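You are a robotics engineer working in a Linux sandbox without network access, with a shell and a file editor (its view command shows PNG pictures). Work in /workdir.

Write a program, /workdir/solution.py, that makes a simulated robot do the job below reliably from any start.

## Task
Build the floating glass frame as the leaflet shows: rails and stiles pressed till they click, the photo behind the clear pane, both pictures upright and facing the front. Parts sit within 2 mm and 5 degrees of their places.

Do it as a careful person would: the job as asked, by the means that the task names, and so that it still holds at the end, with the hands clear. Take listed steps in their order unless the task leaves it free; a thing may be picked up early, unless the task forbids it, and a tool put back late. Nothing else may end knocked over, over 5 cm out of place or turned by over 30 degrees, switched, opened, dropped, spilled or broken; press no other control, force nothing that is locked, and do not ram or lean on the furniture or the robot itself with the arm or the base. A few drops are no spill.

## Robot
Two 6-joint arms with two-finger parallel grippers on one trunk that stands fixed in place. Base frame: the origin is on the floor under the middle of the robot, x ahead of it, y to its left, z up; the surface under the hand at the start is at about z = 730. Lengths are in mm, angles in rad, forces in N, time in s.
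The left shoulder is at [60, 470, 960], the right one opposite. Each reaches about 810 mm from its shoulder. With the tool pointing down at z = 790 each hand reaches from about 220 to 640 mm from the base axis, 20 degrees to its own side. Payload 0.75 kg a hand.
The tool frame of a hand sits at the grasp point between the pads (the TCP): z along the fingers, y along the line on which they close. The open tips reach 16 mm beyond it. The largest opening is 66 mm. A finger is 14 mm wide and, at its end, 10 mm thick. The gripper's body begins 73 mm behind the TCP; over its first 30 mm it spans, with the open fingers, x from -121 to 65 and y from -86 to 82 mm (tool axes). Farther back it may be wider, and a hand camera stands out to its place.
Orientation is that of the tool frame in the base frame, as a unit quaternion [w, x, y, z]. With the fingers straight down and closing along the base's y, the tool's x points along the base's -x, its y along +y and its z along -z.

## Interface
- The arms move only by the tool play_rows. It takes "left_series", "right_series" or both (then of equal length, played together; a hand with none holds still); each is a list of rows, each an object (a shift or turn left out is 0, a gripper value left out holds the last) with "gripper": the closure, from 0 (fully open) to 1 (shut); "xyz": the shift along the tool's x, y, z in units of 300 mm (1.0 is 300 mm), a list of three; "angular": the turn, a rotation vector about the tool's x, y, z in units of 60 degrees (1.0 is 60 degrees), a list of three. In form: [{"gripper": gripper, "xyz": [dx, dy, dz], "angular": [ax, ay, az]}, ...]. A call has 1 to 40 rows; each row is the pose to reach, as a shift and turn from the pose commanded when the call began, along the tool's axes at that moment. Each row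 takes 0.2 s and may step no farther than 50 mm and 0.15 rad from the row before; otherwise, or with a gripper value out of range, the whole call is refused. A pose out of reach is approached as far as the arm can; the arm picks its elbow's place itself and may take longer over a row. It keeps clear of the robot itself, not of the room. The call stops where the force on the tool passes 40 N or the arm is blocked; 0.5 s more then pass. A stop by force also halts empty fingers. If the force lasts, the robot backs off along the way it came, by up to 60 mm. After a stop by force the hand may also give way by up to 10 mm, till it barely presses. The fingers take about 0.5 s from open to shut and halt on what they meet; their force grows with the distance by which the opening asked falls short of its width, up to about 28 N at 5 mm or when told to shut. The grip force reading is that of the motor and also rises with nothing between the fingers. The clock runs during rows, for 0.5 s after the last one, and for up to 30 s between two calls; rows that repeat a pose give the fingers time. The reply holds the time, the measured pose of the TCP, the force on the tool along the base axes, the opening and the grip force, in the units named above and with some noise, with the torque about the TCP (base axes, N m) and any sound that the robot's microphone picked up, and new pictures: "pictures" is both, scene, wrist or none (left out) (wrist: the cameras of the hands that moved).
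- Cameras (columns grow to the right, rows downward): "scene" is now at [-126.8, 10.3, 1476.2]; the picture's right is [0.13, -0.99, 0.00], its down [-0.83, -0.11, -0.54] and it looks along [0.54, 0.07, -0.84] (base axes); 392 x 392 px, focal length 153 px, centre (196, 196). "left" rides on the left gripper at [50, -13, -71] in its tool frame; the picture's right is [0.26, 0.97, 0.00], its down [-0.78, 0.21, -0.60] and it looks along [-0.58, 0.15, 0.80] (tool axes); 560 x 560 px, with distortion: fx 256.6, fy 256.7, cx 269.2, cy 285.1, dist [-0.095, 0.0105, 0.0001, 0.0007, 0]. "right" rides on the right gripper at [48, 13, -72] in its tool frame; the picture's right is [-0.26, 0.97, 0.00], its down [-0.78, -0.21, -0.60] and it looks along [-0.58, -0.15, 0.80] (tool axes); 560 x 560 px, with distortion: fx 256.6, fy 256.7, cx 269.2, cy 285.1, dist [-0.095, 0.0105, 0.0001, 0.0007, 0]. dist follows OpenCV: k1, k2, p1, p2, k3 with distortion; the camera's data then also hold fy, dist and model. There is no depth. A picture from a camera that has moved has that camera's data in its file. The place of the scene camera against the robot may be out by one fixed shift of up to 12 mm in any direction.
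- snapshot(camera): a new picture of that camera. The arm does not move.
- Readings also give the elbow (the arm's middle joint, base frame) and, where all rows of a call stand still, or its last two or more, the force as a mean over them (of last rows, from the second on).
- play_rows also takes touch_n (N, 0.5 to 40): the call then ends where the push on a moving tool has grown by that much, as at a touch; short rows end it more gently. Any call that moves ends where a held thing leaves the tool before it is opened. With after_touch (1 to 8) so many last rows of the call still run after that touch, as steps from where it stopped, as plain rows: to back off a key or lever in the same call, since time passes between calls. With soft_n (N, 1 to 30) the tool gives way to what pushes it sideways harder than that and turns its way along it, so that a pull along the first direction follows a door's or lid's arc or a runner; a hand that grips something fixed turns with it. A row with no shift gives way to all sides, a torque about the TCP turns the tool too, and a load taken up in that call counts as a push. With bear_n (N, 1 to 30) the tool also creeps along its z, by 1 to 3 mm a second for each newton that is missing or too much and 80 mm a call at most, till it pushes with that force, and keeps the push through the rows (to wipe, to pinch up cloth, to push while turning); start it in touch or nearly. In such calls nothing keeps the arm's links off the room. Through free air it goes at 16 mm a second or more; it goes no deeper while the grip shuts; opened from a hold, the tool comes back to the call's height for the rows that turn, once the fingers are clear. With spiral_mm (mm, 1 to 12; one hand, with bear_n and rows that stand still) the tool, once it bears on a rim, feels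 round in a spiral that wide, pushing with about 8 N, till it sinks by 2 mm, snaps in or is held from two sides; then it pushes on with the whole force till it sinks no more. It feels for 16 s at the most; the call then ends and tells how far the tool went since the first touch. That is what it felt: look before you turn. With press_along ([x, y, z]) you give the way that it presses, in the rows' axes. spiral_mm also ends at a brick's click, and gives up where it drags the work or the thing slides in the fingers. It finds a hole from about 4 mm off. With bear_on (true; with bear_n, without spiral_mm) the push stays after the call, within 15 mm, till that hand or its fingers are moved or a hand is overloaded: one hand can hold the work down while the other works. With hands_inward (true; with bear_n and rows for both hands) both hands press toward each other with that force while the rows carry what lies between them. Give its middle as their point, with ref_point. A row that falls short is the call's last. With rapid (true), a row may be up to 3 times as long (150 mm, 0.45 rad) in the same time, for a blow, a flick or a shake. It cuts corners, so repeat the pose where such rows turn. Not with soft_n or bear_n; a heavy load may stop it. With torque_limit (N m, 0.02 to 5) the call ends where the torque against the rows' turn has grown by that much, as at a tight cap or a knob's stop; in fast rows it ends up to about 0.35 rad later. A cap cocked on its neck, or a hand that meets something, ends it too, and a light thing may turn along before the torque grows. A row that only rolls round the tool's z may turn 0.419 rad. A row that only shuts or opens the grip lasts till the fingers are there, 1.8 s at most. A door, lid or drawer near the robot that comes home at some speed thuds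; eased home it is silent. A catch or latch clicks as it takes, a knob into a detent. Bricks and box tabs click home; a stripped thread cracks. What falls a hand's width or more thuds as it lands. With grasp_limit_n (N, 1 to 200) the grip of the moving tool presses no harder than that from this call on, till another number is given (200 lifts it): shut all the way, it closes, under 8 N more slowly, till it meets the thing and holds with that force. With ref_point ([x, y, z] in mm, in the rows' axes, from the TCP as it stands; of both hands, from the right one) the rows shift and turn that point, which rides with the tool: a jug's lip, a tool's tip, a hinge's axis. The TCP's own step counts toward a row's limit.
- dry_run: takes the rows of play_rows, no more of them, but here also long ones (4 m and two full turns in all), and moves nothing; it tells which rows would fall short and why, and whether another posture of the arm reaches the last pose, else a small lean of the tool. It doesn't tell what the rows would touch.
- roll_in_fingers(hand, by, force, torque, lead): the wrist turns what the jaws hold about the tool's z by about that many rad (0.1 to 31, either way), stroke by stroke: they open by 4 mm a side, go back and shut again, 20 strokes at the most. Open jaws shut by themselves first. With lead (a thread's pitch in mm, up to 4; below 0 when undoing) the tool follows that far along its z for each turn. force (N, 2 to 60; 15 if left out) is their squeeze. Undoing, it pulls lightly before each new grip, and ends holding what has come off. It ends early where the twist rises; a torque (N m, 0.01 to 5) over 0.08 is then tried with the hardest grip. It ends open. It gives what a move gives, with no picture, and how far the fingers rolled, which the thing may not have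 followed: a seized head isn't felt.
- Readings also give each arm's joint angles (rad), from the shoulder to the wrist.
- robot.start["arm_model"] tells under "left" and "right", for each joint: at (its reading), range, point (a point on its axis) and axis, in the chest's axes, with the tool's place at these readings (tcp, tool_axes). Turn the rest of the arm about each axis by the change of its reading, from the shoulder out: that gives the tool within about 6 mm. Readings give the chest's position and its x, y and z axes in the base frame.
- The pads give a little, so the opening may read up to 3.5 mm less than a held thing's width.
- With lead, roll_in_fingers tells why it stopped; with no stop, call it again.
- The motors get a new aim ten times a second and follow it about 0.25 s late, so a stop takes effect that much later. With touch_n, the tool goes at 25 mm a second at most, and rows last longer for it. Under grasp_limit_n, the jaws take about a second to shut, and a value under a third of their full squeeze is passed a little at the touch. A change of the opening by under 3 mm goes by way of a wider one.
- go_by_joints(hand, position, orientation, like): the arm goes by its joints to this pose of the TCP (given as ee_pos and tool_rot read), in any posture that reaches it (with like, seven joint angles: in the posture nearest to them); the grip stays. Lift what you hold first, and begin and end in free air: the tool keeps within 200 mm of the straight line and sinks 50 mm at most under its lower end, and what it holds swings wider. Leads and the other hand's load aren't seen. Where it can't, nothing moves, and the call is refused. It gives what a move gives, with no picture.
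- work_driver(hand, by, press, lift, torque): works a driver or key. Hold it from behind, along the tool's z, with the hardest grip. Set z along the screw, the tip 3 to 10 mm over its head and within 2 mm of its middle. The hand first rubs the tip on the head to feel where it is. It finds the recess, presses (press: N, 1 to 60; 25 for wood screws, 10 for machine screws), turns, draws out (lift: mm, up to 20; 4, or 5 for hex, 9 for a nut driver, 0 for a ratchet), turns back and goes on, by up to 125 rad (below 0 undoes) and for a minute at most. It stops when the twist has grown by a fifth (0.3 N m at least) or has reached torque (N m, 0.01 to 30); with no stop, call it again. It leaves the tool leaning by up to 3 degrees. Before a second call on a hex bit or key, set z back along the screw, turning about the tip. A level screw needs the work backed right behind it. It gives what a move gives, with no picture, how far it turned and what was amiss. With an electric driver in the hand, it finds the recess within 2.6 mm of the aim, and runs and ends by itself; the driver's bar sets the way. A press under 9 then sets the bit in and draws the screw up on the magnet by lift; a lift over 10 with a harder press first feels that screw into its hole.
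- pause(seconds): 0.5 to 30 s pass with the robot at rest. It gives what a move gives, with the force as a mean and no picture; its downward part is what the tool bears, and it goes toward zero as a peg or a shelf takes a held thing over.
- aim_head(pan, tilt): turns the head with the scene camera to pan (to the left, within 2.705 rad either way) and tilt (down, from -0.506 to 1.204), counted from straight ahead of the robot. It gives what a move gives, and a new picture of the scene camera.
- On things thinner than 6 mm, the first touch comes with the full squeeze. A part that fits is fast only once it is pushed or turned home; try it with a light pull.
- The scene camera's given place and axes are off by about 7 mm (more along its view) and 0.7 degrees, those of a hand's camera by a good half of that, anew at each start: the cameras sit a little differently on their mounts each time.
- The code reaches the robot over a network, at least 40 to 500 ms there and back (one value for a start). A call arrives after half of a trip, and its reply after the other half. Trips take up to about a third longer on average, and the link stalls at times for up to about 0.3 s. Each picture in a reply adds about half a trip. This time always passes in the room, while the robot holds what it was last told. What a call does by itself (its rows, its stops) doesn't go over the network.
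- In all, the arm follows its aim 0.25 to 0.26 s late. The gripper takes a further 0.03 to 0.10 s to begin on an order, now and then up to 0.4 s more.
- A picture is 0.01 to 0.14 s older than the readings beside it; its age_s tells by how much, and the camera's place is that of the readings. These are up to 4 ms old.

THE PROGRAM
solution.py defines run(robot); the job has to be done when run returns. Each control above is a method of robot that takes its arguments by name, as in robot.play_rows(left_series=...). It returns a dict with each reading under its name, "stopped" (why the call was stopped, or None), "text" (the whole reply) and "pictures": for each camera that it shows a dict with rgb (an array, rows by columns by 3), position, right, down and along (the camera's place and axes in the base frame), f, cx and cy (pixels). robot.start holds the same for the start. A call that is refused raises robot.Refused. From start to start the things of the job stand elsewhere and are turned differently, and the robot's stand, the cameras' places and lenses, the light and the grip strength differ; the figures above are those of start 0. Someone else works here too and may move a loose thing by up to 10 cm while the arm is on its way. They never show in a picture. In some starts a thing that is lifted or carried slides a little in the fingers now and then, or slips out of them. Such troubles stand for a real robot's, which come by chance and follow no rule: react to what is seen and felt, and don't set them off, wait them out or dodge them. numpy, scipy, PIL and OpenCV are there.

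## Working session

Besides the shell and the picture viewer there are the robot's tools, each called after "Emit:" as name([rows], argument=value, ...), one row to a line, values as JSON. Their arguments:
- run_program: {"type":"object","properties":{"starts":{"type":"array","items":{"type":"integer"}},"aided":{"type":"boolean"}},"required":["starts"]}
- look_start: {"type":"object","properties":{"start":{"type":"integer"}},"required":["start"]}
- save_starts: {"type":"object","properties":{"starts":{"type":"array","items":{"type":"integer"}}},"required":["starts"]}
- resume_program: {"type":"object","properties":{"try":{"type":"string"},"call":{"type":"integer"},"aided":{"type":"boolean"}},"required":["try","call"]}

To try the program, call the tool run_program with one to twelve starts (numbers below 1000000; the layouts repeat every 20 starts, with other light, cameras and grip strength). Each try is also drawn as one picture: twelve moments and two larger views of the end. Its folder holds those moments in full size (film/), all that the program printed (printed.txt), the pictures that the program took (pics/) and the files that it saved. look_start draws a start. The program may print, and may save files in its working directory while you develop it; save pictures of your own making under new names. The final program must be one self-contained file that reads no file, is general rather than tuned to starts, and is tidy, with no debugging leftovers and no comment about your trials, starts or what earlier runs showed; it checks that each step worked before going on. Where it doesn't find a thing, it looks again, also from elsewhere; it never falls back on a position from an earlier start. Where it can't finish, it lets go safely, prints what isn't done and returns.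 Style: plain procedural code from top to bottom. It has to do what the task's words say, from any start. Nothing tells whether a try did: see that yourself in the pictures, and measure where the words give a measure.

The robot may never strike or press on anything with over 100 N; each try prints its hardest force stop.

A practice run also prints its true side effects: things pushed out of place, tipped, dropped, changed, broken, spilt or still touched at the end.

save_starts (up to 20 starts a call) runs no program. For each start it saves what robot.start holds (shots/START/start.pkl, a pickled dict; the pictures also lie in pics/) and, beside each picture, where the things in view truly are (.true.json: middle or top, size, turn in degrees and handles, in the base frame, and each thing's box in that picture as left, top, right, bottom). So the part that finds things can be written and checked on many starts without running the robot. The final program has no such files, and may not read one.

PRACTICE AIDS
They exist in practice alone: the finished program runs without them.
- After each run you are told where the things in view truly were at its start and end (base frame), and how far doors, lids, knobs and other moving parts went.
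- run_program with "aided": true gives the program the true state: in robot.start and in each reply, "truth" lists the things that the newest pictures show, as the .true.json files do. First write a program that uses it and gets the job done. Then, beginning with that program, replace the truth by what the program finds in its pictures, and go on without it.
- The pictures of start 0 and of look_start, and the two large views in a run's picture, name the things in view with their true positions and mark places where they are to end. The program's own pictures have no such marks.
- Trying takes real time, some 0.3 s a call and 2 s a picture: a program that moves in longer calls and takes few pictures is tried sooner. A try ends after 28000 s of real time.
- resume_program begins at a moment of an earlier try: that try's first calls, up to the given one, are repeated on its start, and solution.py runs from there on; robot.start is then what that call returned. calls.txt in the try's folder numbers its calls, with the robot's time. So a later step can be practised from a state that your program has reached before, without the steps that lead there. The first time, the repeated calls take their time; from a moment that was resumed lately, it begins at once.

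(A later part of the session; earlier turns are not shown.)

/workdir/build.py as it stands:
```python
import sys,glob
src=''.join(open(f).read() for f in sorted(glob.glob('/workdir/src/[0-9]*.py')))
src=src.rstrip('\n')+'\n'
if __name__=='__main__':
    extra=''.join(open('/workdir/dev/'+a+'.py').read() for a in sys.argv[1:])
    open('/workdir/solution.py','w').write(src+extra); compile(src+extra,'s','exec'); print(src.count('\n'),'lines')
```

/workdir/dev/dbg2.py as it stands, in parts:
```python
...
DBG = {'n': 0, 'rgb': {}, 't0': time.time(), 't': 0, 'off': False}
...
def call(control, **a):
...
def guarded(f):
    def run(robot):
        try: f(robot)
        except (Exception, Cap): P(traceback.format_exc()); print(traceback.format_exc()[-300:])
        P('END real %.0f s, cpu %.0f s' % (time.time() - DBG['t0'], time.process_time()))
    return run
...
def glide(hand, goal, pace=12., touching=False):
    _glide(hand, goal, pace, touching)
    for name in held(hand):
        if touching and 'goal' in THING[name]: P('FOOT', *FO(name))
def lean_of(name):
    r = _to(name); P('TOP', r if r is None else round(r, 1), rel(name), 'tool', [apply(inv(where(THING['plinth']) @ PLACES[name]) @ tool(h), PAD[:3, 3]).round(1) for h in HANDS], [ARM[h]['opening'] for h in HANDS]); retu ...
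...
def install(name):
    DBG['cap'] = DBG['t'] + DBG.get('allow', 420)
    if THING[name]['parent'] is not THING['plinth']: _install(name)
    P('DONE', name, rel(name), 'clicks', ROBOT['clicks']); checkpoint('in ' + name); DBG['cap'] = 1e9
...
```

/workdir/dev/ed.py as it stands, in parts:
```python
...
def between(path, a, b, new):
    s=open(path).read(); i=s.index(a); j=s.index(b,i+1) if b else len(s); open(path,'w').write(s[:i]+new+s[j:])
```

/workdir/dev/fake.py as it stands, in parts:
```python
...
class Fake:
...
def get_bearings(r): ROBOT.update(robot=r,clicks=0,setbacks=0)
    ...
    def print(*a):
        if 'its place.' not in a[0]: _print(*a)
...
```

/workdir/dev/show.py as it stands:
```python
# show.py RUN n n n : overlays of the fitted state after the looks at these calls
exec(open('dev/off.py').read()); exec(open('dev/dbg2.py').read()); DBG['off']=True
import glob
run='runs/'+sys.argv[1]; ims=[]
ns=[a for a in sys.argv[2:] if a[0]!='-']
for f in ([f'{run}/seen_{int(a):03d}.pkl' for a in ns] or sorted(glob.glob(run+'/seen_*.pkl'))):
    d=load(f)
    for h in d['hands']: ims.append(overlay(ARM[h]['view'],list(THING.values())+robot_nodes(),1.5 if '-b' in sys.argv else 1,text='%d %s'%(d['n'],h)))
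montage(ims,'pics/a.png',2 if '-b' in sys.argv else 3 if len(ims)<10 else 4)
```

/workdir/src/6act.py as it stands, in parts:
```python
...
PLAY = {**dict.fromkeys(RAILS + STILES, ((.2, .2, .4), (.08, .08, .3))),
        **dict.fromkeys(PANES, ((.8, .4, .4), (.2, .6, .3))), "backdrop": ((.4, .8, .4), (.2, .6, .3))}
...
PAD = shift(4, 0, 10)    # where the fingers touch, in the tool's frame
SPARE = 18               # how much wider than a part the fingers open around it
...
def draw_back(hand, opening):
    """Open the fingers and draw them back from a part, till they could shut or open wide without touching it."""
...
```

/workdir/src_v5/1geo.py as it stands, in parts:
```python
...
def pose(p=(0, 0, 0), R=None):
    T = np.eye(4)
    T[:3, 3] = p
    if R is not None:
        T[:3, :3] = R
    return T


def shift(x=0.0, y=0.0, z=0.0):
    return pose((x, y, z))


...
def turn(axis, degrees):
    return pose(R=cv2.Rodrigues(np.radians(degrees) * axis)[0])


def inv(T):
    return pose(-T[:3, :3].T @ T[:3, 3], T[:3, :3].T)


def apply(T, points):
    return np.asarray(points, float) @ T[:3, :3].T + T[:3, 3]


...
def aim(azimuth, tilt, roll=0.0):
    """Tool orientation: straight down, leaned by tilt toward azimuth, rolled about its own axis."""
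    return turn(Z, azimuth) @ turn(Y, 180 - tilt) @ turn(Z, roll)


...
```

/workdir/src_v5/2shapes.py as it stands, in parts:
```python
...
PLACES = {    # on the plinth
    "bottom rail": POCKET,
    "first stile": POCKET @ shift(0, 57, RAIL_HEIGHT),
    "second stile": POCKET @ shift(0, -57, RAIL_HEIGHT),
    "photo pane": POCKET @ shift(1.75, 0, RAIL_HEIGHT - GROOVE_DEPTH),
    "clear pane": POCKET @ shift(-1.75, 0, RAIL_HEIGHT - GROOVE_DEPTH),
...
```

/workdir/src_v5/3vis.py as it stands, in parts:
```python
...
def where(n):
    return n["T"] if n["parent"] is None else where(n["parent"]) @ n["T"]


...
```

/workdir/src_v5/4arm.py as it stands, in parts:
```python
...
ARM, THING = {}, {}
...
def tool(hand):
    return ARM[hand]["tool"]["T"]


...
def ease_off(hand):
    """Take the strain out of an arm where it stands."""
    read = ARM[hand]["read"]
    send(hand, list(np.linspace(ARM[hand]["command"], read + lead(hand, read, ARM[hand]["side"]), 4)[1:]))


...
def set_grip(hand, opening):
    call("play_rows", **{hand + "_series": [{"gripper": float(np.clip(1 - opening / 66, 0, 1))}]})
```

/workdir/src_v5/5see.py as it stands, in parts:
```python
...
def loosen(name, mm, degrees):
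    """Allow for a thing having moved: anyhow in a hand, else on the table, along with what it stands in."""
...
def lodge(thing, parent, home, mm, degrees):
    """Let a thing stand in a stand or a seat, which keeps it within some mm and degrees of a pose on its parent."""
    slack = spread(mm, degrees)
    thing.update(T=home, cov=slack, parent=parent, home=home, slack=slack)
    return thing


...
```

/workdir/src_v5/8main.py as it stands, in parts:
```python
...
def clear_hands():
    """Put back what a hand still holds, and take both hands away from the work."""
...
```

```bash
cd /workdir && cat runs/029_start116/log.txt | grep -v "innov\|miss" | cut -c1-210 | head -120
```

```text
[2 10s]     l 16  at [383.4 314.9 945.7] F [2.2, -1.1, -0.1] op 66.1   
[3 10s] LOOK ['left'] () 0.9s plinth 344/350 board 45/45 photo  393/453 clear  132/146
[3 10s]        board moved [ 2.35 -0.25 -0.    0.    0.   -0.74] at [-49.64  -0.24 -20.     0.     0.     0.08] sd [0.74 0.46 0.01 0.   0.   0.16]
[3 10s]        photo pane moved [ 0.39  0.98  0.21 -0.03 -0.1   0.12] at [-29.89 240.76 -15.78  -0.03  -1.3    0.2 ] sd [0.38 0.37 0.27 0.08 0.23 0.19]
[4 17s]     r 14  at [ 403.7 -228.4 1009.2] F [-1.1, -1.3, -1.6] op 66.3   
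[5 17s] LOOK ['right'] () 1.2s plinth 348/350 board 63/67 photo  249/253 clear  193/208 backdr 208/208
[6 34s]     r 19  at [ 471.99 -157.27  989.2 ] F [0.7, 0.0, 0.9] op 66.3   
[7 34s] LOOK ['right'] () 0.8s plinth 287/304 board 30/30 backdr 264/266 first  84/97
[7 34s] PLAN backdrop right cost 3.5 pad [  0. -80. 190.] dir [ 0.    0.97 -0.26] camx [-0.    0.26  0.97] stop None 1.2s
[8 46s]     r 1  at [ 474.15 -158.87  989.92] F [-4.3, -2.3, -1.5] op 22.9   
[9 51s]     r 20  at [ 581.56 -285.77  938.96] F [-2.5, -0.6, 0.1] op 22.9   
[10 51s] LOOK ['right'] ['backdrop'] 0.6s plinth 178/191 board 52/64 photo  102/186 clear  10/10 backdr 78/84(38/44) bottom 157/171 first  13/13 second 67/67
[10 51s]        backdrop moved [ 0.34  0.64  0.03 -0.   -0.26  0.21] at [  65.42 -255.94  -15.83    0.11   -1.03    0.02] sd [0.5  0.33 0.26 0.06 0.15 0.12]
[11 53s]     r 3  at [ 578.85 -276.49  937.67] F [-5.0, -0.7, -0.7] op 22.9   
[12 55s]     r 6  at [ 580.55 -254.98  934.16] F [-5.5, 0.3, 0.3] op 22.9   
[13 55s] LOOK ['right'] ['backdrop'] 0.6s plinth 158/166 board 42/53 photo  146/194 clear  10/10 backdr 77/84(43/44) bottom 163/178 second 34/34
[13 55s]        backdrop moved [ 0.12  0.28  0.08 -0.03 -0.12  0.02] at [  65.26 -256.03  -15.74    0.08   -1.15   -0.03] sd [0.46 0.3  0.24 0.05 0.13 0.11]
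[14 57s]     r 3  at [ 580.03 -252.3   932.01] F [-2.8, -0.2, 1.0] op 22.9   
[15 58s]     r 1  at [ 580.04 -252.31  932.01] F [-2.6, -0.6, 1.2] op 4.4   
[16 60s]     r 8  at [ 579.23 -252.49  963.25] F [4.5, 0.9, -2.5] op 4.5   
[17 60s] LOOK ['right'] ['backdrop'] 1.4s plinth 148/154 board 45/54 photo  171/202 backdr 6/17(5/11) bottom 168/168 second 24/24
[17 60s]        backdrop moved [0. 0. 0. 0. 0. 0.] at [  64.39 -257.11   15.68   -0.19   -1.2    -0.16] sd [1.5 1.5 1.5 2.  2.  2. ]
[17 60s] LOOK ['right'] ['backdrop'] 1.0s plinth 150/154 board 44/53 photo  170/202 backdr 12/20(3/11) bottom 170/170 second 25/25
[17 60s]        backdrop moved [0. 0. 0. 0. 0. 0.] at [  64.29 -257.1    16.13   -0.16   -1.39   -0.17] sd [1.5  3.35 3.35 4.47 2.   2.  ]
[17 60s] LOOK ['right'] ['backdrop'] 1.1s plinth 155/163 board 45/57 photo  170/202 clear  144/180 backdr 14/46(7/38) bottom 171/171 second 25/25
[17 60s]        backdrop moved [0. 0. 0. 0. 0. 0.] at [  63.77 -257.34   15.94   -0.14   -1.3    -0.32] sd [ 1.5   6.87  6.87 10.95  2.    2.  ]
[17 60s] PRINT the backdrop does not show in the fingers; trying again
[18 65s]     l 3  at [379.66 308.51 946.68] F [4.3, -1.4, 1.2] op 66.1   
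[19 66s]     r 3  at [ 577.09 -252.45  964.42] F [5.0, -0.1, -2.6] op 4.5   
[19 66s] CHECKPOINT held backdrop
[19 66s] BEGIN carry_over backdrop
[20 70s]     r 13  at [557.57  -7.25 977.12] F [-5.5, -4.4, 2.5] op 4.6   
[21 77s]     l 13  at [468.21 134.55 931.85] F [-1.9, 2.9, 0.4] op 66.1   
[23 77s] LOOK ['left', 'right'] ['backdrop'] 7.2s plinth 111/210 board 47/66 photo  68/68 clear  222/224 backdr 289/333(101/122) bottom 150/150 first  93/111 second 68/83 top ra 75/99
[23 77s]        plinth moved [ 2.72  2.36 -0.01 -0.    0.    0.1 ] at [0. 0. 0. 0. 0. 0.] sd [1.63 1.45 0.07 0.01 0.01 0.4 ]
[23 77s]        board moved [ 1.92  1.66 -1.44  0.2  -0.08  1.34] at [-50.99  -1.75 -21.39   0.22  -0.07   0.88] sd [1.58 2.07 0.77 0.15 0.2  0.38]
[23 77s]        backdrop moved [ -4.98 -13.04  -9.39  -2.5   -0.31  -2.43] at [29.61 -6.88 21.2   2.27 -0.59 -1.26] sd [0.58 0.37 0.85 0.17 0.19 0.17]
[23 77s]        bottom rail moved [-0.87 -2.88  0.01  0.01 -0.    1.67] at [-142.91  235.44  -19.98    0.02   -0.      5.46] sd [2.69 1.84 0.06 0.01 0.01 0.45]
[23 77s]        first stile moved [ 0.01 -0.92  0.62  0.05  0.   -0.  ] at [ -51.52 -242.58   -5.99   -1.85  -89.99   -1.85] sd [0.07 1.3  1.51 0.62 0.01 0.01]
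[23 77s]        second stile moved [ 0.81  1.15 -0.89  1.08 -0.01 -0.08] at [ -42.   -181.25   -5.19    2.67  -89.98    2.53] sd [0.84 1.57 1.38 0.89 0.19 0.19]
[23 77s] REL backdrop low [-8.6 -6.7 31.6] z [31.6 38.8 38.8] rot [ 2.3 -0.6 -1.3] plinth [524.8  97. ]
[23 77s] RESULT carry_over backdrop None
[23 77s] BEGIN enter backdrop
[24 86s]     r 5  at [575.66   2.06 971.72] F [-2.9, -2.4, 4.1] op 4.6   
[26 86s] LOOK ['left', 'right'] ['backdrop'] 1.7s plinth 124/228 board 37/64 photo  111/111 clear  138/172 backdr 252/367(34/131) bottom 162/162 first  84/105 second 64/79 top ra 76/99
[26 86s]        plinth moved [ 0.56 -1.41 -0.05  0.    0.    0.59] at [0. 0. 0. 0. 0. 0.] sd [1.1  0.91 0.1  0.02 0.02 0.27]
[26 86s]        board moved [-4.35 -0.84  0.39 -0.1   0.32 -0.36] at [-55.9   -0.67 -20.95   0.11   0.25  -0.06] sd [1.27 1.73 0.67 0.14 0.22 0.28]
[26 86s]        backdrop moved [-5.88 -3.87  4.11 -1.22  2.58 -0.46] at [31.32  1.14 31.06  2.76  2.95 -2.08] sd [0.4  0.33 0.66 0.16 0.14 0.13]
[26 86s]        bottom rail moved [-3.93  2.46  0.04  0.   -0.   -0.07] at [-145.17  240.42  -19.9     0.02   -0.      4.81] sd [1.97 1.47 0.09 0.02 0.02 0.36]
[26 86s]        first stile moved [ 0.   -0.48 -4.14 -0.17 -0.   -0.  ] at [ -50.44 -241.31   -5.92   -2.44  -89.98   -2.44] sd [0.11 0.88 0.84 0.58 0.02 0.02]
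[26 86s]        second stile moved [ 1.39  1.27 -2.7  -0.16 -0.05 -0.17] at [ -41.76 -178.     -3.73    2.21  -90.04    1.81] sd [1.2  1.55 0.84 0.8  0.28 0.28]
[26 86s] REL backdrop low [-8.3  1.2 40.7] z [40.9 49.2 49.4] rot [ 2.8  3.  -2.1] plinth [525.4  95.6]
[27 91s]     r 10  at [569.31   2.23 974.24] F [5.4, 2.7, 13.2] op 4.9   
[28 94s]     r 10  at [568.44   2.44 974.29] F [7.5, 5.3, 19.1] op 4.9   
[29 96s]     r 10  at [571.2    2.3  973.73] F [4.4, 3.1, 26.1] op 5.0   
[30 99s]     r 9  at [571.5    1.11 972.04] F [7.3, 4.9, 33.0] op 5.0   
[31 101s]     r 9  at [570.9    0.26 967.72] F [-6.1, -1.5, 35.6] op 5.7   
[32 102s]     r 7  at [569.19   1.35 965.39] F [-2.6, -0.9, 2.3] op 5.6 stopped in row 4 (right hand): the force on the tool passed its limit at 42 N (the readings are from after the stop); the commanded pose i
[32 102s] PRINT the right arm was stopped: stopped in row 4 (right hand): the force on the tool passed its limit at 42 N (the readings are from after the stop); the commanded pose is now the measured one; tryin
[33 104s]     l 3  at [461.27 144.96 966.35] F [-2.8, 4.4, -0.9] op 66.1  ['stops so far: 1, the hardest at 42 N'] 
[34 105s]     r 3  at [569.02   1.66 965.74] F [3.1, 3.0, 5.0] op 4.7  ['stops so far: 1, the hardest at 42 N'] 
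[34 105s] CHECKPOINT held backdrop
[34 105s] BEGIN carry_over backdrop
[35 106s]     r 4  at [568.68   1.29 967.53] F [-2.0, 0.7, -2.1] op 4.7  ['stops so far: 1, the hardest at 42 N'] 
[36 113s]     l 9  at [466.   105.39 930.9 ] F [-1.3, 3.3, -1.1] op 66.1  ['stops so far: 1, the hardest at 42 N'] 
[38 113s] LOOK ['left', 'right'] ['backdrop'] 1.1s plinth 171/288 board 42/53 photo  310/382 clear  193/217 backdr 320/340(126/129) bottom 109/122
[38 113s]        plinth moved [-2.55  0.5  -0.01  0.   -0.   -0.42] at [0. 0. 0. 0. 0. 0.] sd [0.77 0.71 0.1  0.02 0.02 0.21]
[38 113s]        board moved [-0.44  0.59  1.17 -0.13 -0.16 -0.41] at [-53.78  -0.98 -19.77  -0.02   0.09  -0.06] sd [0.83 1.38 0.49 0.11 0.17 0.18]
[38 113s]        photo pane moved [ 0.48  0.89  0.17 -0.   -0.2   0.2 ] at [-33.15 240.59 -15.46  -0.05  -1.18  -0.11] sd [0.48 0.78 0.27 0.09 0.28 0.17]
[38 113s]        backdrop moved [ -1.33 -10.22  -1.8   -3.72   2.5    2.81] at [41.03 -7.14 22.81  0.01  1.27  3.58] sd [0.35 0.31 0.41 0.11 0.1  0.16]
[38 113s]        bottom rail moved [ 2.27 -1.32 -0.02 -0.   -0.   -0.33] at [-141.98  237.77  -19.93    0.01   -0.      4.9 ] sd [1.18 0.98 0.09 0.02 0.02 0.26]
[38 113s] REL backdrop low [10.5 -6.8 36.7] z [36.8 36.8 36.9] rot [0.  1.3 3.6] plinth [522.8  96.1]
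[38 113s] RESULT carry_over backdrop None
[38 113s] BEGIN enter backdrop
[39 116s]     r 7  at [557.8   -3.53 952.47] F [2.0, 0.6, -3.0] op 4.7  ['stops so far: 1, the hardest at 42 N'] 
[41 116s] LOOK ['left', 'right'] ['backdrop'] 0.8s plinth 134/248 board 37/48 photo  209/256 backdr 309/357(112/143) bottom 180/180
[41 116s]        backdrop moved [ 1.08  0.03 -0.96 -0.23 -0.28 -0.33] at [42.36 -0.03 12.3   3.36 -1.4  -0.35] sd [0.28 0.25 0.29 0.09 0.08 0.14]
[41 116s] REL backdrop low [ 5.7  0.1 21. ] z [21.1 31.5 31.6] rot [ 3.4 -1.4 -0.4] plinth [522.9  96.4]
[42 119s]     r 5  at [558.25  -1.99 950.96] F [-2.3, -1.6, -0.8] op 4.7  ['stops so far: 1, the hardest at 42 N'] 
[43 120s]     r 3  at [557.25  -2.1  951.28] F [0.6, -1.5, -0.5] op 4.7  ['stops so far: 1, the hardest at 42 N'] 
[44 122s]     r 3  at [555.64  -1.83 951.11] F [4.2, 0.6, -0.8] op 4.7  ['stops so far: 1, the hardest at 42 N'] 
[44 122s] HOVER backdrop 3 moves low [ 0.2  4.  19.9] high [-0.4  3.6 33.2]
[46 122s] LOOK ['left', 'right'] ['backdrop'] 0.5s plinth 118/232 board 37/49 photo  163/205 clear  30/46 backdr 296/344(102/138) bottom 162/168
[46 122s]        backdrop moved [ 2.28 -0.14 -0.03 -0.07 -0.45 -0.15] at [39.35  3.1  12.94  4.03 -0.84  0.14] sd [0.28 0.24 0.25 0.08 0.09 0.15]
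[46 122s]        bottom rail moved [ 1.09 -0.09 -0.01  0.   -0.    0.02] at [-139.85  237.55  -19.92    0.     -0.      4.84] sd [0.53 0.62 0.09 0.02 0.02 0.19]
[46 122s] REL backdrop low [ 3.4  3.3 20.6] z [20.6 33.2 33.3] rot [ 4.  -0.8  0.1] plinth [522.6  96.5]
[47 124s]     r 4  at [555.42  -1.84 951.41] F [0.3, -1.9, 0.3] op 4.8  ['stops so far: 1, the hardest at 42 N'] 
[48 125s]     r 3  at [555.29  -0.51 949.52] F [6.0, 1.8, -1.7] op 4.8  ['stops so far: 1, the hardest at 42 N'] 
[48 125s] HOVER backdrop 2 moves low [-0.1  5.  18.4] high [ 1.   4.5 31.4]
[50 125s] LOOK ['left', 'right'] ['backdrop'] 0.5s plinth 105/223 board 37/48 photo  169/222 clear  0/14 backdr 293/335(98/134) bottom 168/168
[50 125s]        backdrop moved [ 1.3  -0.24 -0.34 -0.13 -0.37 -0.03] at [38.9   4.43 10.79  3.99 -0.4  -0.42] sd [0.3  0.24 0.23 0.08 0.1  0.14]
[52 125s] LOOK ['left', 'right'] ['plinth'] 3.2s plinth 112/223(27/59) board 36/47 photo  186/225 backdr 286/327 bottom 157/167
[52 125s]        plinth moved [-0.73  0.27  0.06  0.02  0.   -0.65] at [0. 0. 0. 0. 0. 0.] sd [0.58 0.57 0.23 0.05 0.06 0.2 ]
[52 125s]        backdrop moved [ 1.87 -0.21 -0.18 -0.07 -0.5   0.  ] at [40.63  4.54 10.22  3.88 -0.8   0.19] sd [0.44 0.33 0.36 0.11 0.13 0.18]
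[52 125s] REL backdrop low [ 4.8  4.7 18.1] z [18.2 30.3 30.3] rot [ 3.9 -0.8  0.2] plinth [521.8  96.8]
[53 131s]     r 4  at [553.83  -0.82 949.04] F [10.3, 4.1, -2.0] op 5.0  ['stops so far: 1, the hardest at 42 N'] 
[54 132s]     r 3  at [552.35  -1.52 948.81] F [6.5, 3.0, -2.6] op 5.1  ['stops so far: 1, the hardest at 42 N'] 
[55 134s]     r 3  at [552.35  -1.42 949.5 ] F [-1.1, -1.2, -1.2] op 5.1  ['stops so far: 1, the hardest at 42 N'] 
[56 135s]     r 3  at [552.85  -1.16 950.58] F [4.8, 1.2, -1.2] op 5.1  ['stops so far: 1, the hardest at 42 N'] 
[57 136s]     r 3  at [552.37  -1.56 950.21] F [8.8, 4.3, -2.4] op 5.0  ['stops so far: 1, the hardest at 42 N'] 
[57 136s] HOVER backdrop 5 moves low [-0.4  4.2 18.9] high [-1.   3.7 31.6]
[57 136s] BEGIN probe backdrop
[58 138s]     r 7  at [553.04  -1.94 946.34] F [3.5, 0.9, 1.5] op 4.9  ['stops so far: 1, the hardest at 42 N'] 
[58 138s] FOOT low [ 1.1  5.  15.1] high [ 2.   4.5 29.1]
[59 140s]     r 5  at [553.04  -1.66 946.61] F [-4.8, -3.3, 0.1] op 4.9  ['stops so far: 1, the hardest at 42 N'] 
[59 140s] FOOT low [ 0.9  4.7 15.3] high [ 1.2  4.2 28.7]
[60 141s]     r 5  at [553.16  -1.57 952.17] F [9.6, 4.5, -1.6] op 4.5  ['stops so far: 1, the hardest at 42 N'] 
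[61 142s]     r 3  at [553.17  -1.3  952.11] F [-3.3, -2.7, -0.5] op 4.5  ['stops so far: 1, the hardest at 42 N'] 
[62 144s]     r 3  at [553.3   -1.99 950.7 ] F [-3.8, -2.1, 0.6] op 4.5  ['stops so far: 1, the hardest at 42 N'] 
[63 145s]     r 3  at [553.4   -1.7  950.88] F [-4.5, -1.9, -0.3] op 4.5  ['stops so far: 1, the hardest at 42 N'] 
[63 145s] HOVER backdrop 3 moves low [ 0.5  3.9 19.5] high [ 0.9  3.5 32.1]
[64 147s]     r 8  at [552.81  -1.82 946.94] F [-4.0, -3.5, 0.4] op 5.1  ['stops so far: 1, the hardest at 42 N'] 
[64 147s] FOOT low [-0.4  4.4 15.6] high [-0.4  3.9 28.8]
[65 149s]     r 6  at [552.92  -1.81 946.47] F [-2.5, -2.9, 2.0] op 5.1  ['stops so far: 1, the hardest at 42 N'] 
[65 149s] FOOT low [-0.2  4.8 15.2] high [ 0.1  4.3 28.8]
[66 150s]     r 5  at [552.24  -1.51 949.27] F [10.7, 3.3, -1.9] op 5.1  ['stops so far: 1, the hardest at 42 N'] 
[68 150s] LOOK ['left', 'right'] ['backdrop'] 0.9s plinth 53/181 board 35/47 photo  151/184 clear  31/45 backdr 290/333(101/137) bottom 152/152
[68 150s]        backdrop moved [ 1.33 -2.   -1.06 -0.71 -0.26 -0.14] at [35.41  2.4   9.03  3.47 -0.01 -0.22] sd [0.52 0.35 0.35 0.11 0.16 0.2 ]
[70 150s] LOOK ['left', 'right'] ['plinth'] 4.7s plinth 110/222(25/57) board 35/46 photo  154/188 clear  30/44 backdr 290/333 bottom 152/152
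[70 150s]        plinth moved [0. 0. 0. 0. 0. 0.] at [0. 0. 0. 0. 0. 0.] sd [4.22 4.21 0.23 0.05 0.06 1.57]
```

```bash
cd /workdir && grep -h "PLAN backdrop" runs/02[3-9]*/log.txt | sed -E 's/^\[[^]]*\] //; s/ +/ /g; s/camx.*stop/stop/; s/ [0-9.]+s$//; s/stop \[.*/stop Y/' | sort | uniq -c | sort -rn | head -40; python dev/show.py 029_start116 17 23 26 38
```

```text
     11 PLAN backdrop right cost 1.7 pad [ 0. -22.5 203. ] dir [ 0. 0.74 -0.67] stop None
     10 PLAN backdrop left cost 0.6 pad [ 0. 0. 203.] dir [ 0. -0.57 -0.82] stop None
      8 PLAN backdrop right cost 2.6 pad [ 0. -45. 203.] dir [ 0. 0.74 -0.67] stop Y
      5 PLAN backdrop right cost 0.6 pad [ 0. 0. 203.] dir [ 0. 0.57 -0.82] stop None
      4 PLAN backdrop right cost 3.0 pad [ 0. -45. 203.] dir [ 0. 0.95 -0.31] stop Y
      4 PLAN backdrop right cost 1.9 pad [ 0. -22.5 203. ] dir [ 0. 0.87 -0.5 ] stop None
      3 PLAN backdrop right cost 3.5 pad [ 0. -80. 190.] dir [ 0. 0.97 -0.26] stop None
      3 PLAN backdrop left cost 3.0 pad [ 0. 45. 203.] dir [ 0. -0.95 -0.31] stop None
      2 PLAN backdrop right cost 2.8 pad [ 0. -45. 203.] dir [ 0. 0.87 -0.5 ] stop None
      1 PLAN backdrop right cost 3.0 pad [ 0. -45. 203.] dir [ 0. 0.95 -0.31] stop None
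      1 PLAN backdrop right cost 0.8 pad [ 0. 0. 203.] dir [ 0. 0.74 -0.67] stop None
      1 PLAN backdrop left cost 2.8 pad [ 0. 45. 203.] dir [ 0. -0.87 -0.5 ] stop None
      1 PLAN backdrop left cost 1.5 pad [ 0. 22.5 203. ] dir [ 0. -0.57 -0.82] stop None
```

View /workdir/pics/a.png

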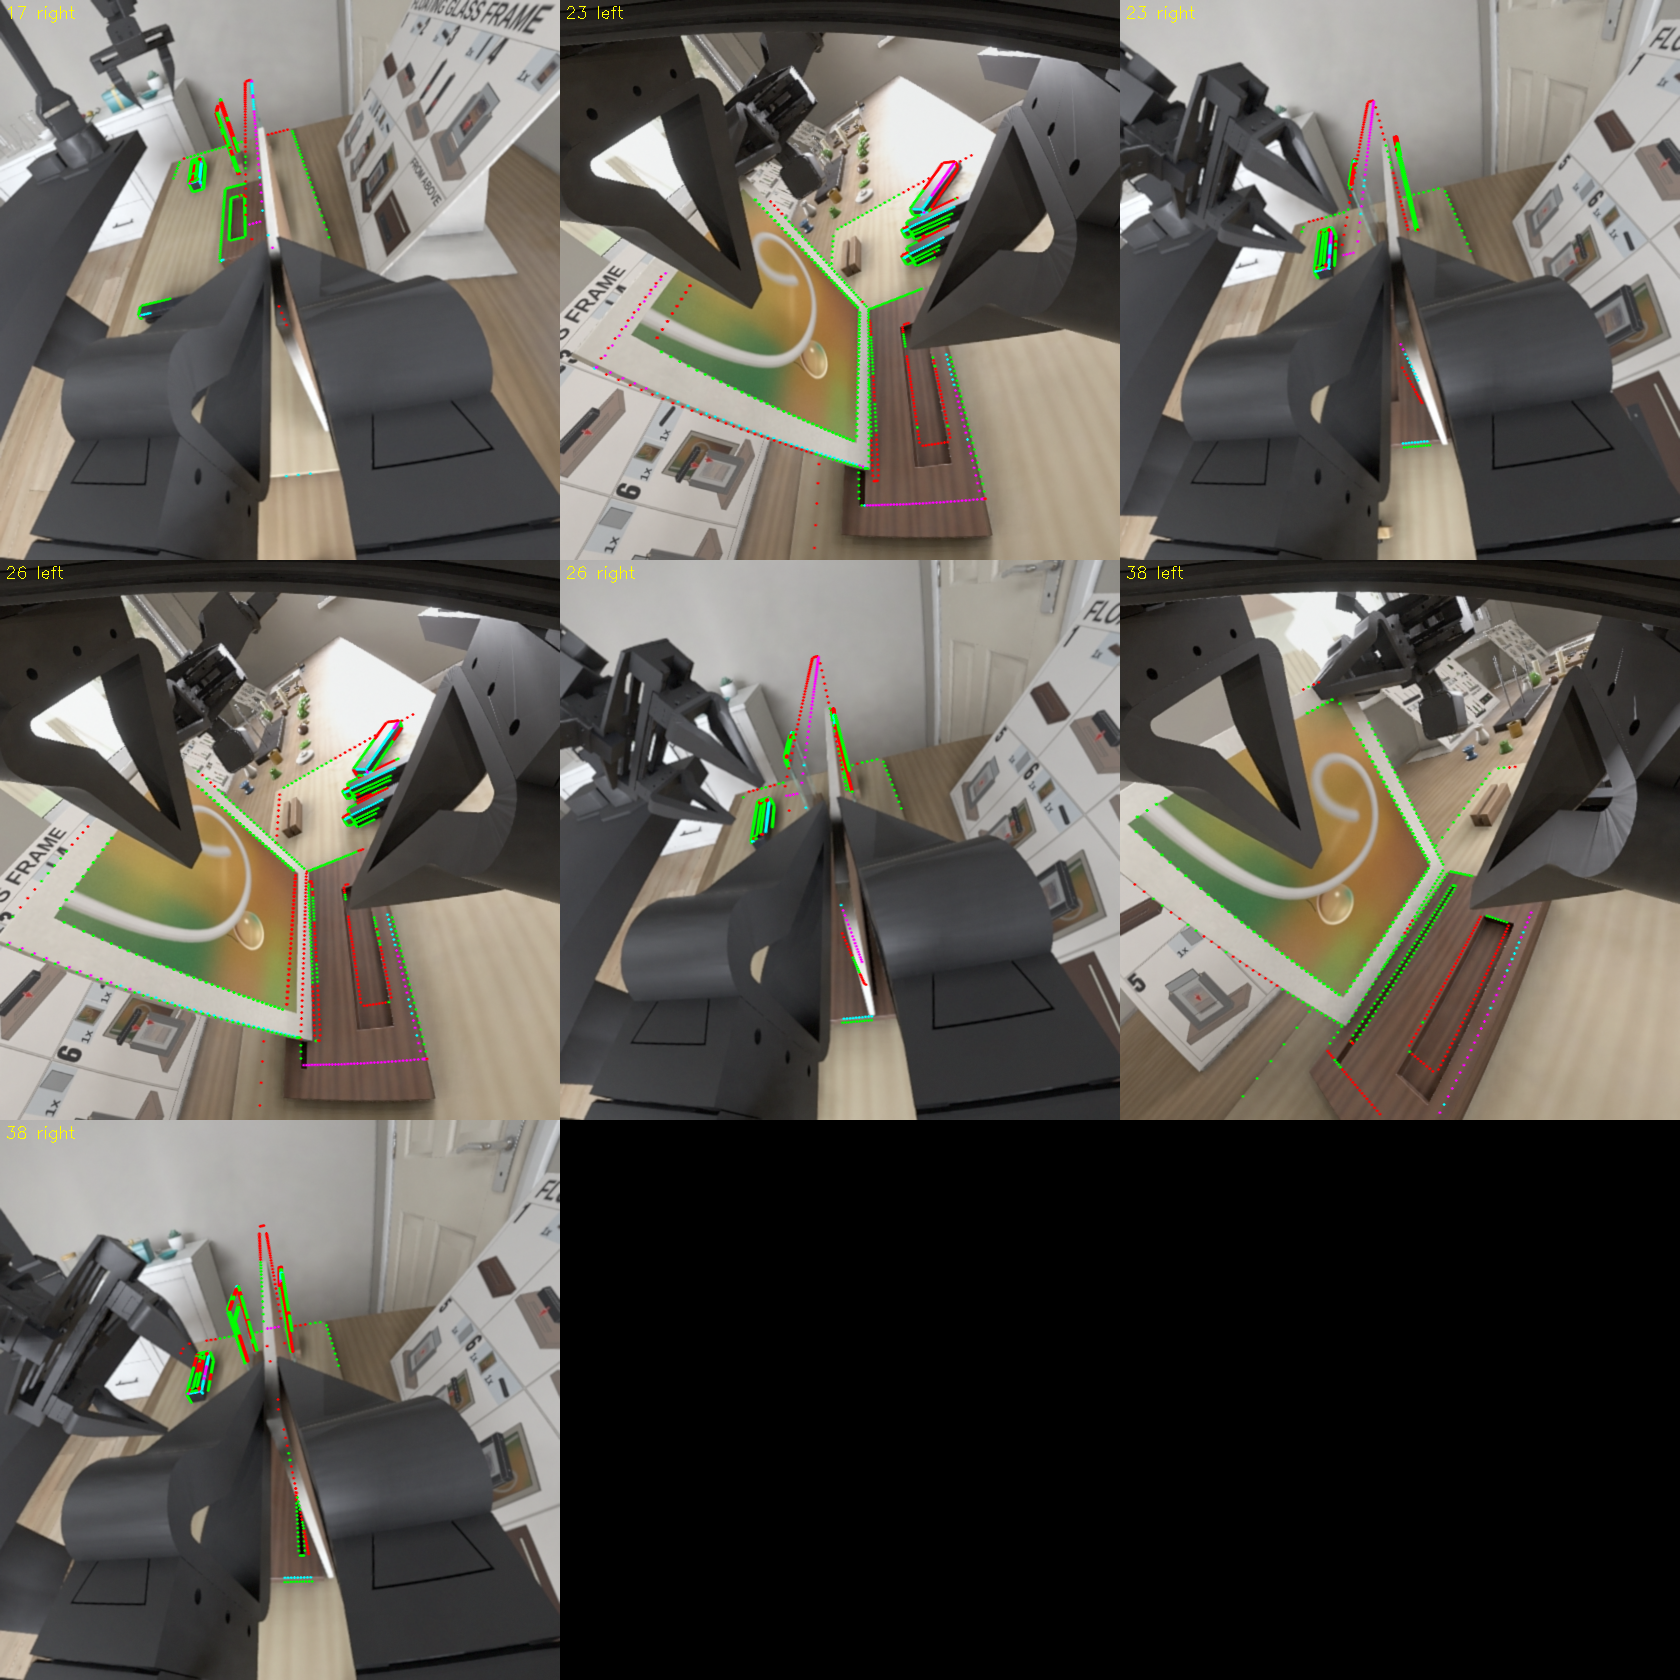

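```bash
cd /workdir && python - <<'EOF'
exec(open('dev/ed.py').read())
between('src/6act.py','        ways = [(abs(y) / 25 + tilt / 60','    return [(cost, G @ turn(Z, roll)','''        ways = [(abs(y) / 25 + tilt / 60 + (depth < 10) / 2, shift(0, y, top - depth) @ aim(azimuth, tilt), thick)
                for y in np.linspace(-1, 1, 7) * min(.75 * half, 48) for tilt in (0, 20, 35, 48, 60, 72)
                for azimuth in (90, -90) for depth in {"clear pane": [5], "photo pane": [5, 12], "backdrop": [12]}[name]]
''')
EOF
cat > dev/t17.py <<'EOF'
# practice: backdrop only, repeated releases
def leave_upright(hand, name):
    width, across = ARM[hand]["width"], where(THING["plinth"])[:3, 0]
    DBG['cap'] = 1e9
    ease_off(hand)
    lodge(THING[name], THING["plinth"], inv(where(THING["plinth"])) @ where(THING[name]), *PLAY[name])
    start = tool(hand); ROOM = 6
    def at(): return apply(inv(where(THING['plinth']) @ PLACES[name]) @ tool(hand), PAD[:3, 3])[0]
    x0 = at()
    def go(x, pace): glide(hand, pose(across * (x - x0)) @ start, pace)
    set_grip(hand, width + 2 * ROOM)
    lean = lean_of(name)
    for cycle in range(10):
        beyond = (1.5, 2.5, 3.5)[cycle % 3]; side = np.sign(lean) if abs(lean) > 2.6 else (1, -1)[cycle % 2]; leans = []
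        go(side * (ROOM + 11), 3); full = side * at() - ROOM
        go(-side * (ROOM - 2), 3)
        loosen('plinth', .5, .3)
        for k in range(4):
            pushed = -side * lean_of(name); leans.append('%.1f(%.1f)' % (pushed, -side * at() - ROOM))
            if pushed > beyond - .7 or k == 3: break
            go(at() - side * (beyond - pushed), 1)
        go(0, (.7, 1.5)[cycle % 2])
        call("pause", seconds=1.5)
        lean = lean_of(name)
        print(hand[0], int(side), 'full %.1f' % full, *leans, '-> %.1f' % (-side * lean))
    draw_back(hand, width + SPARE + 8)
    print('last %.1f' % lean_of(name))
def run(robot):
    get_bearings(robot)
    install('backdrop')
    clear_hands()
run = guarded(run)
EOF
python build.py dbg2 t17; timeout 550 python dev/fake.py -q 4 6 8 14 2>&1 | tail -20
```

```text
1770 lines

layout 4 [575.  50.]
  bottom l 4.5 [42 17] ->  bottom l 0.8 [ 0 17]  first  r 1.3 [ 0 24] ->  first  l 0.5 [ 0 24]  second r 0.5 [ 0 24]  photo  l 2.0 [ 13 141]  clear  l 1.5 [  0 141]  top ra r 0.0 [ 0 10] ->  top ra l 1.2 [ 0 10]  backdr r 2.5 [-32 203] ->  backdr l 2.5 [ 32 203]The backdrop leans in its slot.
 t 803

layout 6 [525. 100.]
  bottom l 4.8 [55 17] ->  bottom l 0.0 [ 0 17]  first  r 1.3 [ 0 24] ->  first  l 0.7 [ 0 34]  second r 2.0 [ 0 50]  photo  l 0.6 [  0 134]  clear  l 1.1 [  0 141]  top ra r 0.0 [ 0 10] ->  top ra l 0.8 [ 0 10]  backdr r 2.3 [-32 203] ->  backdr l 0.6 [  0 203]The backdrop leans in its slot.
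 t 841

layout 8 [475. 150.]
  bottom l 0.0 [ 0 17]  first  l 3.7 [ 0 70]  second r 0.8 [ 0 24] ->  second l 0.5 [ 0 24]  photo  l 0.0 [  0 134]  clear  l 0.5 [  0 141]  top ra r 0.0 [ 0 10] ->  top ra l 0.0 [ 0 10]  backdr r 2.1 [-32 203] ->  backdr l 0.6 [  0 203]The backdrop leans in its slot.
 t 797

layout 14 [475. -50.]
  bottom l 3.1 [25 17] ->  bottom r 0.0 [ 0 17]  first  r 0.5 [ 0 24]  second r 1.3 [ 0 24] ->  second r 0.5 [ 0 24]  photo  l 1.3 [  0 141]  clear  l 1.3 [  0 141]  top ra r 3.5 [42 10] ->  top ra r 0.6 [ 0 10]  backdr r 0.6 [  0 203]The backdrop leans in its slot.
 t 780
```

Emit:
run_program(starts=[106,107,112,113,116,118])

```text
start 106: the program ran to its end; ended at 471 s after 203 calls; force stops 0; side effects: none; picture: runs/030_start106/film.png
truly, at the start (base frame, mm): sunset photo pane middle [493.0, 340.0, 816.0], turned -90.0 degrees; clear cover pane middle [568.0, 400.0, 816.0], turned -90.0 degrees; backdrop picture middle [588.0, -155.0, 850.0], turned -90.0 degrees; mortised bottom rail middle [407.0, 342.0, 751.0], turned 154.0 degrees; grooved stile middle [418.0, -82.0, 753.0], turned -88.0 degrees; grooved stile middle [410.0, -136.0, 753.0], turned -93.0 degrees; nailed top rail middle [415.0, -220.0, 747.0], turned -2.0 degrees
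truly, at the end (base frame, mm): sunset photo pane middle [493.0, 340.0, 816.0], turned -90.0 degrees; clear cover pane middle [568.0, 400.0, 816.0], turned -90.0 degrees; backdrop picture middle [561.0, 100.0, 852.0], turned -90.0 degrees; mortised bottom rail middle [407.0, 342.0, 751.0], turned 154.0 degrees; grooved stile middle [418.0, -82.0, 753.0], turned -88.0 degrees; grooved stile middle [410.0, -136.0, 753.0], turned -93.0 degrees; nailed top rail middle [415.0, -220.0, 747.0], turned -2.0 degrees; round foot middle [570.0, -395.0, 739.0], turned -90.0 degrees; finial collar middle [570.0, -475.0, 735.0], turned -90.0 degrees
the backdrop has slipped out of the fingers; trying again
l 1 full 10.2 -1.8(-3.2) 0.4(0.1) 2.6(2.0) -> 6.7
l -1 full 9.6 -2.5(-2.9) 9.7(2.7) -> 6.3
l 1 full 9.8 -0.0(-1.4) 2.5(2.1) 3.6(3.0) -> 3.6
l -1 full 10.2 2.3(-2.3) -> 0.7
l 1 full 10.1 -1.8(-2.5) 2.9(2.5) -> 2.9
l -1 full 10.3 -2.9(-3.3) 6.8(3.3) -> 5.1
l 1 full 10.1 0.1(-2.9) 0.2(-1.0) 0.6(0.2) 1.1(0.5) -> 6.9
l -1 full 10.3 -1.4(-1.3) 11.4(1.6) -> 5.5
l 1 full 10.4 -3.0(-3.6) 4.4(3.7) -> 4.5
l -1 full 8.3 -4.5(-4.6) 2.0(1.8) -> 0.2
last 0.5

start 107: the program ran to its end; ended at 399 s after 176 calls; force stops 0; side effects: none; picture: runs/030_start107/film.png
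truly, at the start (base frame, mm): sunset photo pane middle [443.0, 290.0, 816.0], turned -90.0 degrees; clear cover pane middle [518.0, 350.0, 816.0], turned -90.0 degrees; backdrop picture middle [538.0, -205.0, 850.0], turned -90.0 degrees; mortised bottom rail middle [359.0, 303.0, 751.0], turned -51.0 degrees; grooved stile middle [368.0, -132.0, 753.0], turned -88.0 degrees; grooved stile middle [360.0, -186.0, 753.0], turned -93.0 degrees; nailed top rail middle [365.0, -270.0, 747.0], turned -2.0 degrees; weighted plinth middle [475.0, 50.0, 749.0], turned -90.0 degrees; floating frame parts board middle [425.0, 50.0, 745.0], turned -90.0 degrees; round foot middle [520.0, -445.0, 739.0], turned -90.0 degrees; tapered stem middle [610.0, -445.0, 741.0], turned -90.0 degrees; floating glass frame leaflet middle [753.0, -56.0, 863.0], turned -95.0 degrees; finial collar middle [520.0, -525.0, 735.0], turned -90.0 degrees
truly, at the end (base frame, mm): sunset photo pane middle [443.0, 290.0, 816.0], turned -90.0 degrees; clear cover pane middle [518.0, 350.0, 816.0], turned -90.0 degrees; backdrop picture middle [515.0, 50.0, 852.0], turned -90.0 degrees; mortised bottom rail middle [359.0, 303.0, 751.0], turned -51.0 degrees; grooved stile middle [368.0, -132.0, 753.0], turned -88.0 degrees; grooved stile middle [360.0, -186.0, 753.0], turned -93.0 degrees; nailed top rail middle [365.0, -270.0, 747.0], turned -2.0 degrees; round foot middle [520.0, -445.0, 739.0], turned -90.0 degrees; finial collar middle [520.0, -525.0, 735.0], turned -90.0 degrees; ball bead middle [520.0, -615.0, 744.0], turned -90.0 degrees
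r 1 full 9.6 -0.0(-1.9) -0.1(-0.6) 4.3(0.9) -> 4.3
r -1 full 9.7 -4.0(-4.0) 9.4(2.6) -> 6.3
r 1 full 9.6 -2.7(-3.0) 4.5(3.7) -> 4.1
r -1 full 9.8 -3.8(-4.1) 2.0(1.8) -> 0.7
r 1 full 10.0 -0.5(-3.3) 0.6(0.2) 4.1(3.3) -> 4.1
r -1 full 8.7 -3.9(-4.1) 4.4(4.0) -> 4.8
r 1 full 8.8 -0.1(-3.1) -0.2(-1.8) -0.2(-1.6) 2.1(1.5) -> -2.1
r -1 full 9.2 -5.7(-5.6) 9.0(3.3) -> 5.0
r 1 full 10.0 -0.4(-2.5) 1.4(0.9) 4.5(3.7) -> 5.0
r -1 full 9.2 -3.6(-3.7) 2.6(2.4) -> 6.9
last 9.6

start 112: the program ran to its end; ended at 369 s after 162 calls; force stops 0; side effects: none; picture: runs/030_start112/film.png
truly, at the start (base frame, mm): sunset photo pane middle [443.0, 340.0, 816.0], turned -90.0 degrees; clear cover pane middle [518.0, 400.0, 816.0], turned -90.0 degrees; backdrop picture middle [538.0, -155.0, 850.0], turned -90.0 degrees; mortised bottom rail middle [371.0, 333.0, 751.0], turned 108.0 degrees; grooved stile middle [368.0, -82.0, 753.0], turned -88.0 degrees; grooved stile middle [360.0, -136.0, 753.0], turned -93.0 degrees; nailed top rail middle [380.0, -237.0, 747.0], turned -145.0 degrees; floating frame parts board middle [425.0, 100.0, 745.0], turned -90.0 degrees; weighted plinth middle [475.0, 100.0, 749.0], turned -90.0 degrees
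truly, at the end (base frame, mm): sunset photo pane middle [443.0, 340.0, 816.0], turned -90.0 degrees; clear cover pane middle [518.0, 400.0, 816.0], turned -90.0 degrees; backdrop picture middle [508.0, 99.0, 852.0], turned -90.0 degrees; mortised bottom rail middle [371.0, 333.0, 751.0], turned 108.0 degrees; grooved stile middle [368.0, -82.0, 753.0], turned -88.0 degrees; grooved stile middle [360.0, -136.0, 753.0], turned -93.0 degrees; nailed top rail middle [380.0, -237.0, 747.0], turned -145.0 degrees; round foot middle [520.0, -395.0, 739.0], turned -90.0 degrees; finial collar middle [520.0, -475.0, 735.0], turned -90.0 degrees; ball bead middle [520.0, -565.0, 744.0], turned -90.0 degrees
r -1 full 8.7 -4.2(-4.2) 2.3(2.4) -> 7.0
r 1 full 10.4 7.1(-2.4) -> 7.5
r -1 full 9.4 8.7(-2.6) -> 5.2
r 1 full 10.7 4.5(-3.6) -> 4.8
r -1 full 9.9 1.2(-2.3) 0.7(-1.0) 1.3(1.3) 2.3(2.3) -> 6.4
r 1 full 9.4 10.3(-0.3) -> 4.3
r -1 full 8.3 -5.0(-4.8) 3.7(3.6) -> 2.7
r 1 full 10.0 -0.2(-3.3) 0.2(-0.4) 7.0(2.4) -> 7.1
r -1 full 9.1 -3.1(-3.0) 5.3(5.1) -> 4.8
r 1 full 9.9 0.0(-1.9) 7.4(0.7) -> 5.1
last -6.6

start 113: the program ran to its end; ended at 375 s after 183 calls; force stops 0; side effects: none; picture: runs/030_start113/film.png
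truly, at the start (base frame, mm): sunset photo pane middle [543.0, 290.0, 816.0], turned -90.0 degrees; clear cover pane middle [618.0, 350.0, 816.0], turned -90.0 degrees; backdrop picture middle [638.0, -205.0, 850.0], turned -90.0 degrees; mortised bottom rail middle [435.0, 290.0, 751.0], turned -86.0 degrees; grooved stile middle [468.0, -132.0, 753.0], turned -88.0 degrees; grooved stile middle [460.0, -186.0, 753.0], turned -93.0 degrees; nailed top rail middle [465.0, -270.0, 747.0], turned -2.0 degrees; floating frame parts board middle [525.0, 50.0, 745.0], turned -90.0 degrees; weighted plinth middle [575.0, 50.0, 749.0], turned -90.0 degrees
truly, at the end (base frame, mm): sunset photo pane middle [543.0, 290.0, 816.0], turned -90.0 degrees; clear cover pane middle [618.0, 350.0, 816.0], turned -90.0 degrees; backdrop picture middle [609.0, 51.0, 852.0], turned -89.0 degrees; mortised bottom rail middle [435.0, 290.0, 751.0], turned -86.0 degrees; grooved stile middle [468.0, -132.0, 753.0], turned -88.0 degrees; grooved stile middle [460.0, -186.0, 753.0], turned -93.0 degrees; nailed top rail middle [465.0, -270.0, 747.0], turned -2.0 degrees
l 1 full 5.7 4.9(-0.4) -> 5.8
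l -1 full 10.9 -4.5(-4.3) 1.6(0.3) 1.6(0.1) 8.9(2.0) -> -2.8
l -1 full 11.2 -2.4(-3.3) 4.9(-0.5) -> 5.2
l 1 full 4.0 -0.9(-2.5) 0.6(1.3) 4.2(4.5) -> 4.4
l -1 full 11.2 -3.9(-4.7) 10.6(0.3) -> -5.4
l -1 full 11.2 -0.3(-0.8) 3.6(1.4) -> 2.6
l 1 full 5.9 -0.7(-0.3) 4.1(3.6) -> 4.4
l -1 full 12.1 -3.7(-3.9) 3.1(2.5) -> 0.4
l 1 full 7.2 4.0(2.1) -> 5.6
l -1 full 12.1 8.7(-3.3) -> -2.9
last -3.5

start 116: the program ran to its end; ended at 393 s after 194 calls; force stops 0; side effects: none; picture: runs/030_start116/film.png
truly, at the start (base frame, mm): sunset photo pane middle [493.0, 340.0, 816.0], turned -90.0 degrees; clear cover pane middle [568.0, 400.0, 816.0], turned -90.0 degrees; backdrop picture middle [588.0, -155.0, 850.0], turned -90.0 degrees; mortised bottom rail middle [385.0, 340.0, 751.0], turned -86.0 degrees; grooved stile middle [418.0, -82.0, 753.0], turned -88.0 degrees; grooved stile middle [410.0, -136.0, 753.0], turned -93.0 degrees; nailed top rail middle [411.0, -236.0, 747.0], turned 46.0 degrees; floating frame parts board middle [475.0, 100.0, 745.0], turned -90.0 degrees; weighted plinth middle [525.0, 100.0, 749.0], turned -90.0 degrees; round foot middle [570.0, -395.0, 739.0], turned -90.0 degrees; tapered stem middle [660.0, -395.0, 741.0], turned -90.0 degrees
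truly, at the end (base frame, mm): sunset photo pane middle [493.0, 340.0, 816.0], turned -90.0 degrees; clear cover pane middle [568.0, 400.0, 816.0], turned -90.0 degrees; backdrop picture middle [558.0, 101.0, 852.0], turned -90.0 degrees; mortised bottom rail middle [385.0, 340.0, 751.0], turned -86.0 degrees; grooved stile middle [418.0, -82.0, 753.0], turned -88.0 degrees; grooved stile middle [410.0, -136.0, 753.0], turned -93.0 degrees; nailed top rail middle [411.0, -236.0, 747.0], turned 46.0 degrees; round foot middle [570.0, -395.0, 739.0], turned -90.0 degrees; finial collar middle [570.0, -475.0, 735.0], turned -90.0 degrees; ball bead middle [570.0, -565.0, 744.0], turned -90.0 degrees
l 1 full 10.3 2.1(0.6) -> -7.6
l 1 full 10.6 -1.5(-2.2) 3.8(2.4) -> 3.6
l -1 full 9.4 -2.9(-3.3) 4.6(4.0) -> 4.3
l 1 full 11.9 -2.0(-2.6) 2.0(1.4) -> 2.8
l -1 full 9.8 -1.4(-2.0) 5.3(2.1) -> 6.7
l 1 full 10.9 -3.0(-0.9) 5.7(4.8) -> 5.5
l -1 full 10.3 -2.7(-3.2) 6.2(2.8) -> 6.7
l 1 full 11.1 -0.6(-1.2) 5.7(0.4) -> 5.4
l -1 full 9.5 -2.9(-3.4) 9.3(3.6) -> 5.9
l 1 full 10.9 -2.1(-0.8) -1.8(0.9) 5.7(4.3) -> 5.3
last -5.3

start 118: the program ran to its end; ended at 430 s after 193 calls; force stops 0; side effects: none; picture: runs/030_start118/film.png
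truly, at the start (base frame, mm): sunset photo pane middle [443.0, 290.0, 816.0], turned -90.0 degrees; clear cover pane middle [518.0, 350.0, 816.0], turned -90.0 degrees; backdrop picture middle [538.0, -205.0, 850.0], turned -90.0 degrees; mortised bottom rail middle [335.0, 290.0, 751.0], turned -86.0 degrees; grooved stile middle [368.0, -132.0, 753.0], turned -88.0 degrees; grooved stile middle [360.0, -186.0, 753.0], turned -93.0 degrees; nailed top rail middle [365.0, -270.0, 747.0], turned -2.0 degrees; floating frame parts board middle [425.0, 50.0, 745.0], turned -90.0 degrees; weighted plinth middle [475.0, 50.0, 749.0], turned -90.0 degrees; floating glass frame leaflet middle [747.0, 86.0, 863.0], turned -86.0 degrees
truly, at the end (base frame, mm): sunset photo pane middle [443.0, 290.0, 816.0], turned -90.0 degrees; clear cover pane middle [518.0, 350.0, 816.0], turned -90.0 degrees; backdrop picture middle [508.0, 50.0, 852.0], turned -90.0 degrees; mortised bottom rail middle [335.0, 290.0, 751.0], turned -86.0 degrees; grooved stile middle [368.0, -132.0, 753.0], turned -88.0 degrees; grooved stile middle [360.0, -186.0, 753.0], turned -93.0 degrees; nailed top rail middle [365.0, -270.0, 747.0], turned -2.0 degrees; round foot middle [520.0, -445.0, 739.0], turned -90.0 degrees; finial collar middle [520.0, -525.0, 735.0], turned -90.0 degrees; ball bead middle [520.0, -615.0, 744.0], turned -90.0 degrees
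r -1 full 9.7 8.6(-3.0) -> 5.4
r 1 full 9.0 -3.4(-3.9) 1.6(1.1) 3.0(2.4) -> 6.9
r -1 full 9.1 0.4(-1.9) -3.7(0.6) 9.7(8.4) -> 5.2
r 1 full 10.5 -1.2(-3.1) 4.5(-0.2) -> 4.6
r -1 full 9.2 1.7(-2.3) 0.2(-2.8) 0.2(-0.4) 9.3(2.6) -> 6.3
r 1 full 9.7 -3.3(-3.8) 4.5(3.8) -> 4.8
r -1 full 8.9 -7.8(-3.4) 6.7(5.9) -> 6.0
r 1 full 10.5 -1.5(-3.3) 6.9(0.9) -> 6.8
r -1 full 8.7 0.8(-2.3) -3.9(-0.5) 8.5(7.4) -> 6.1
r 1 full 10.0 0.1(-2.1) 5.4(0.1) -> 5.6
last -5.3
```

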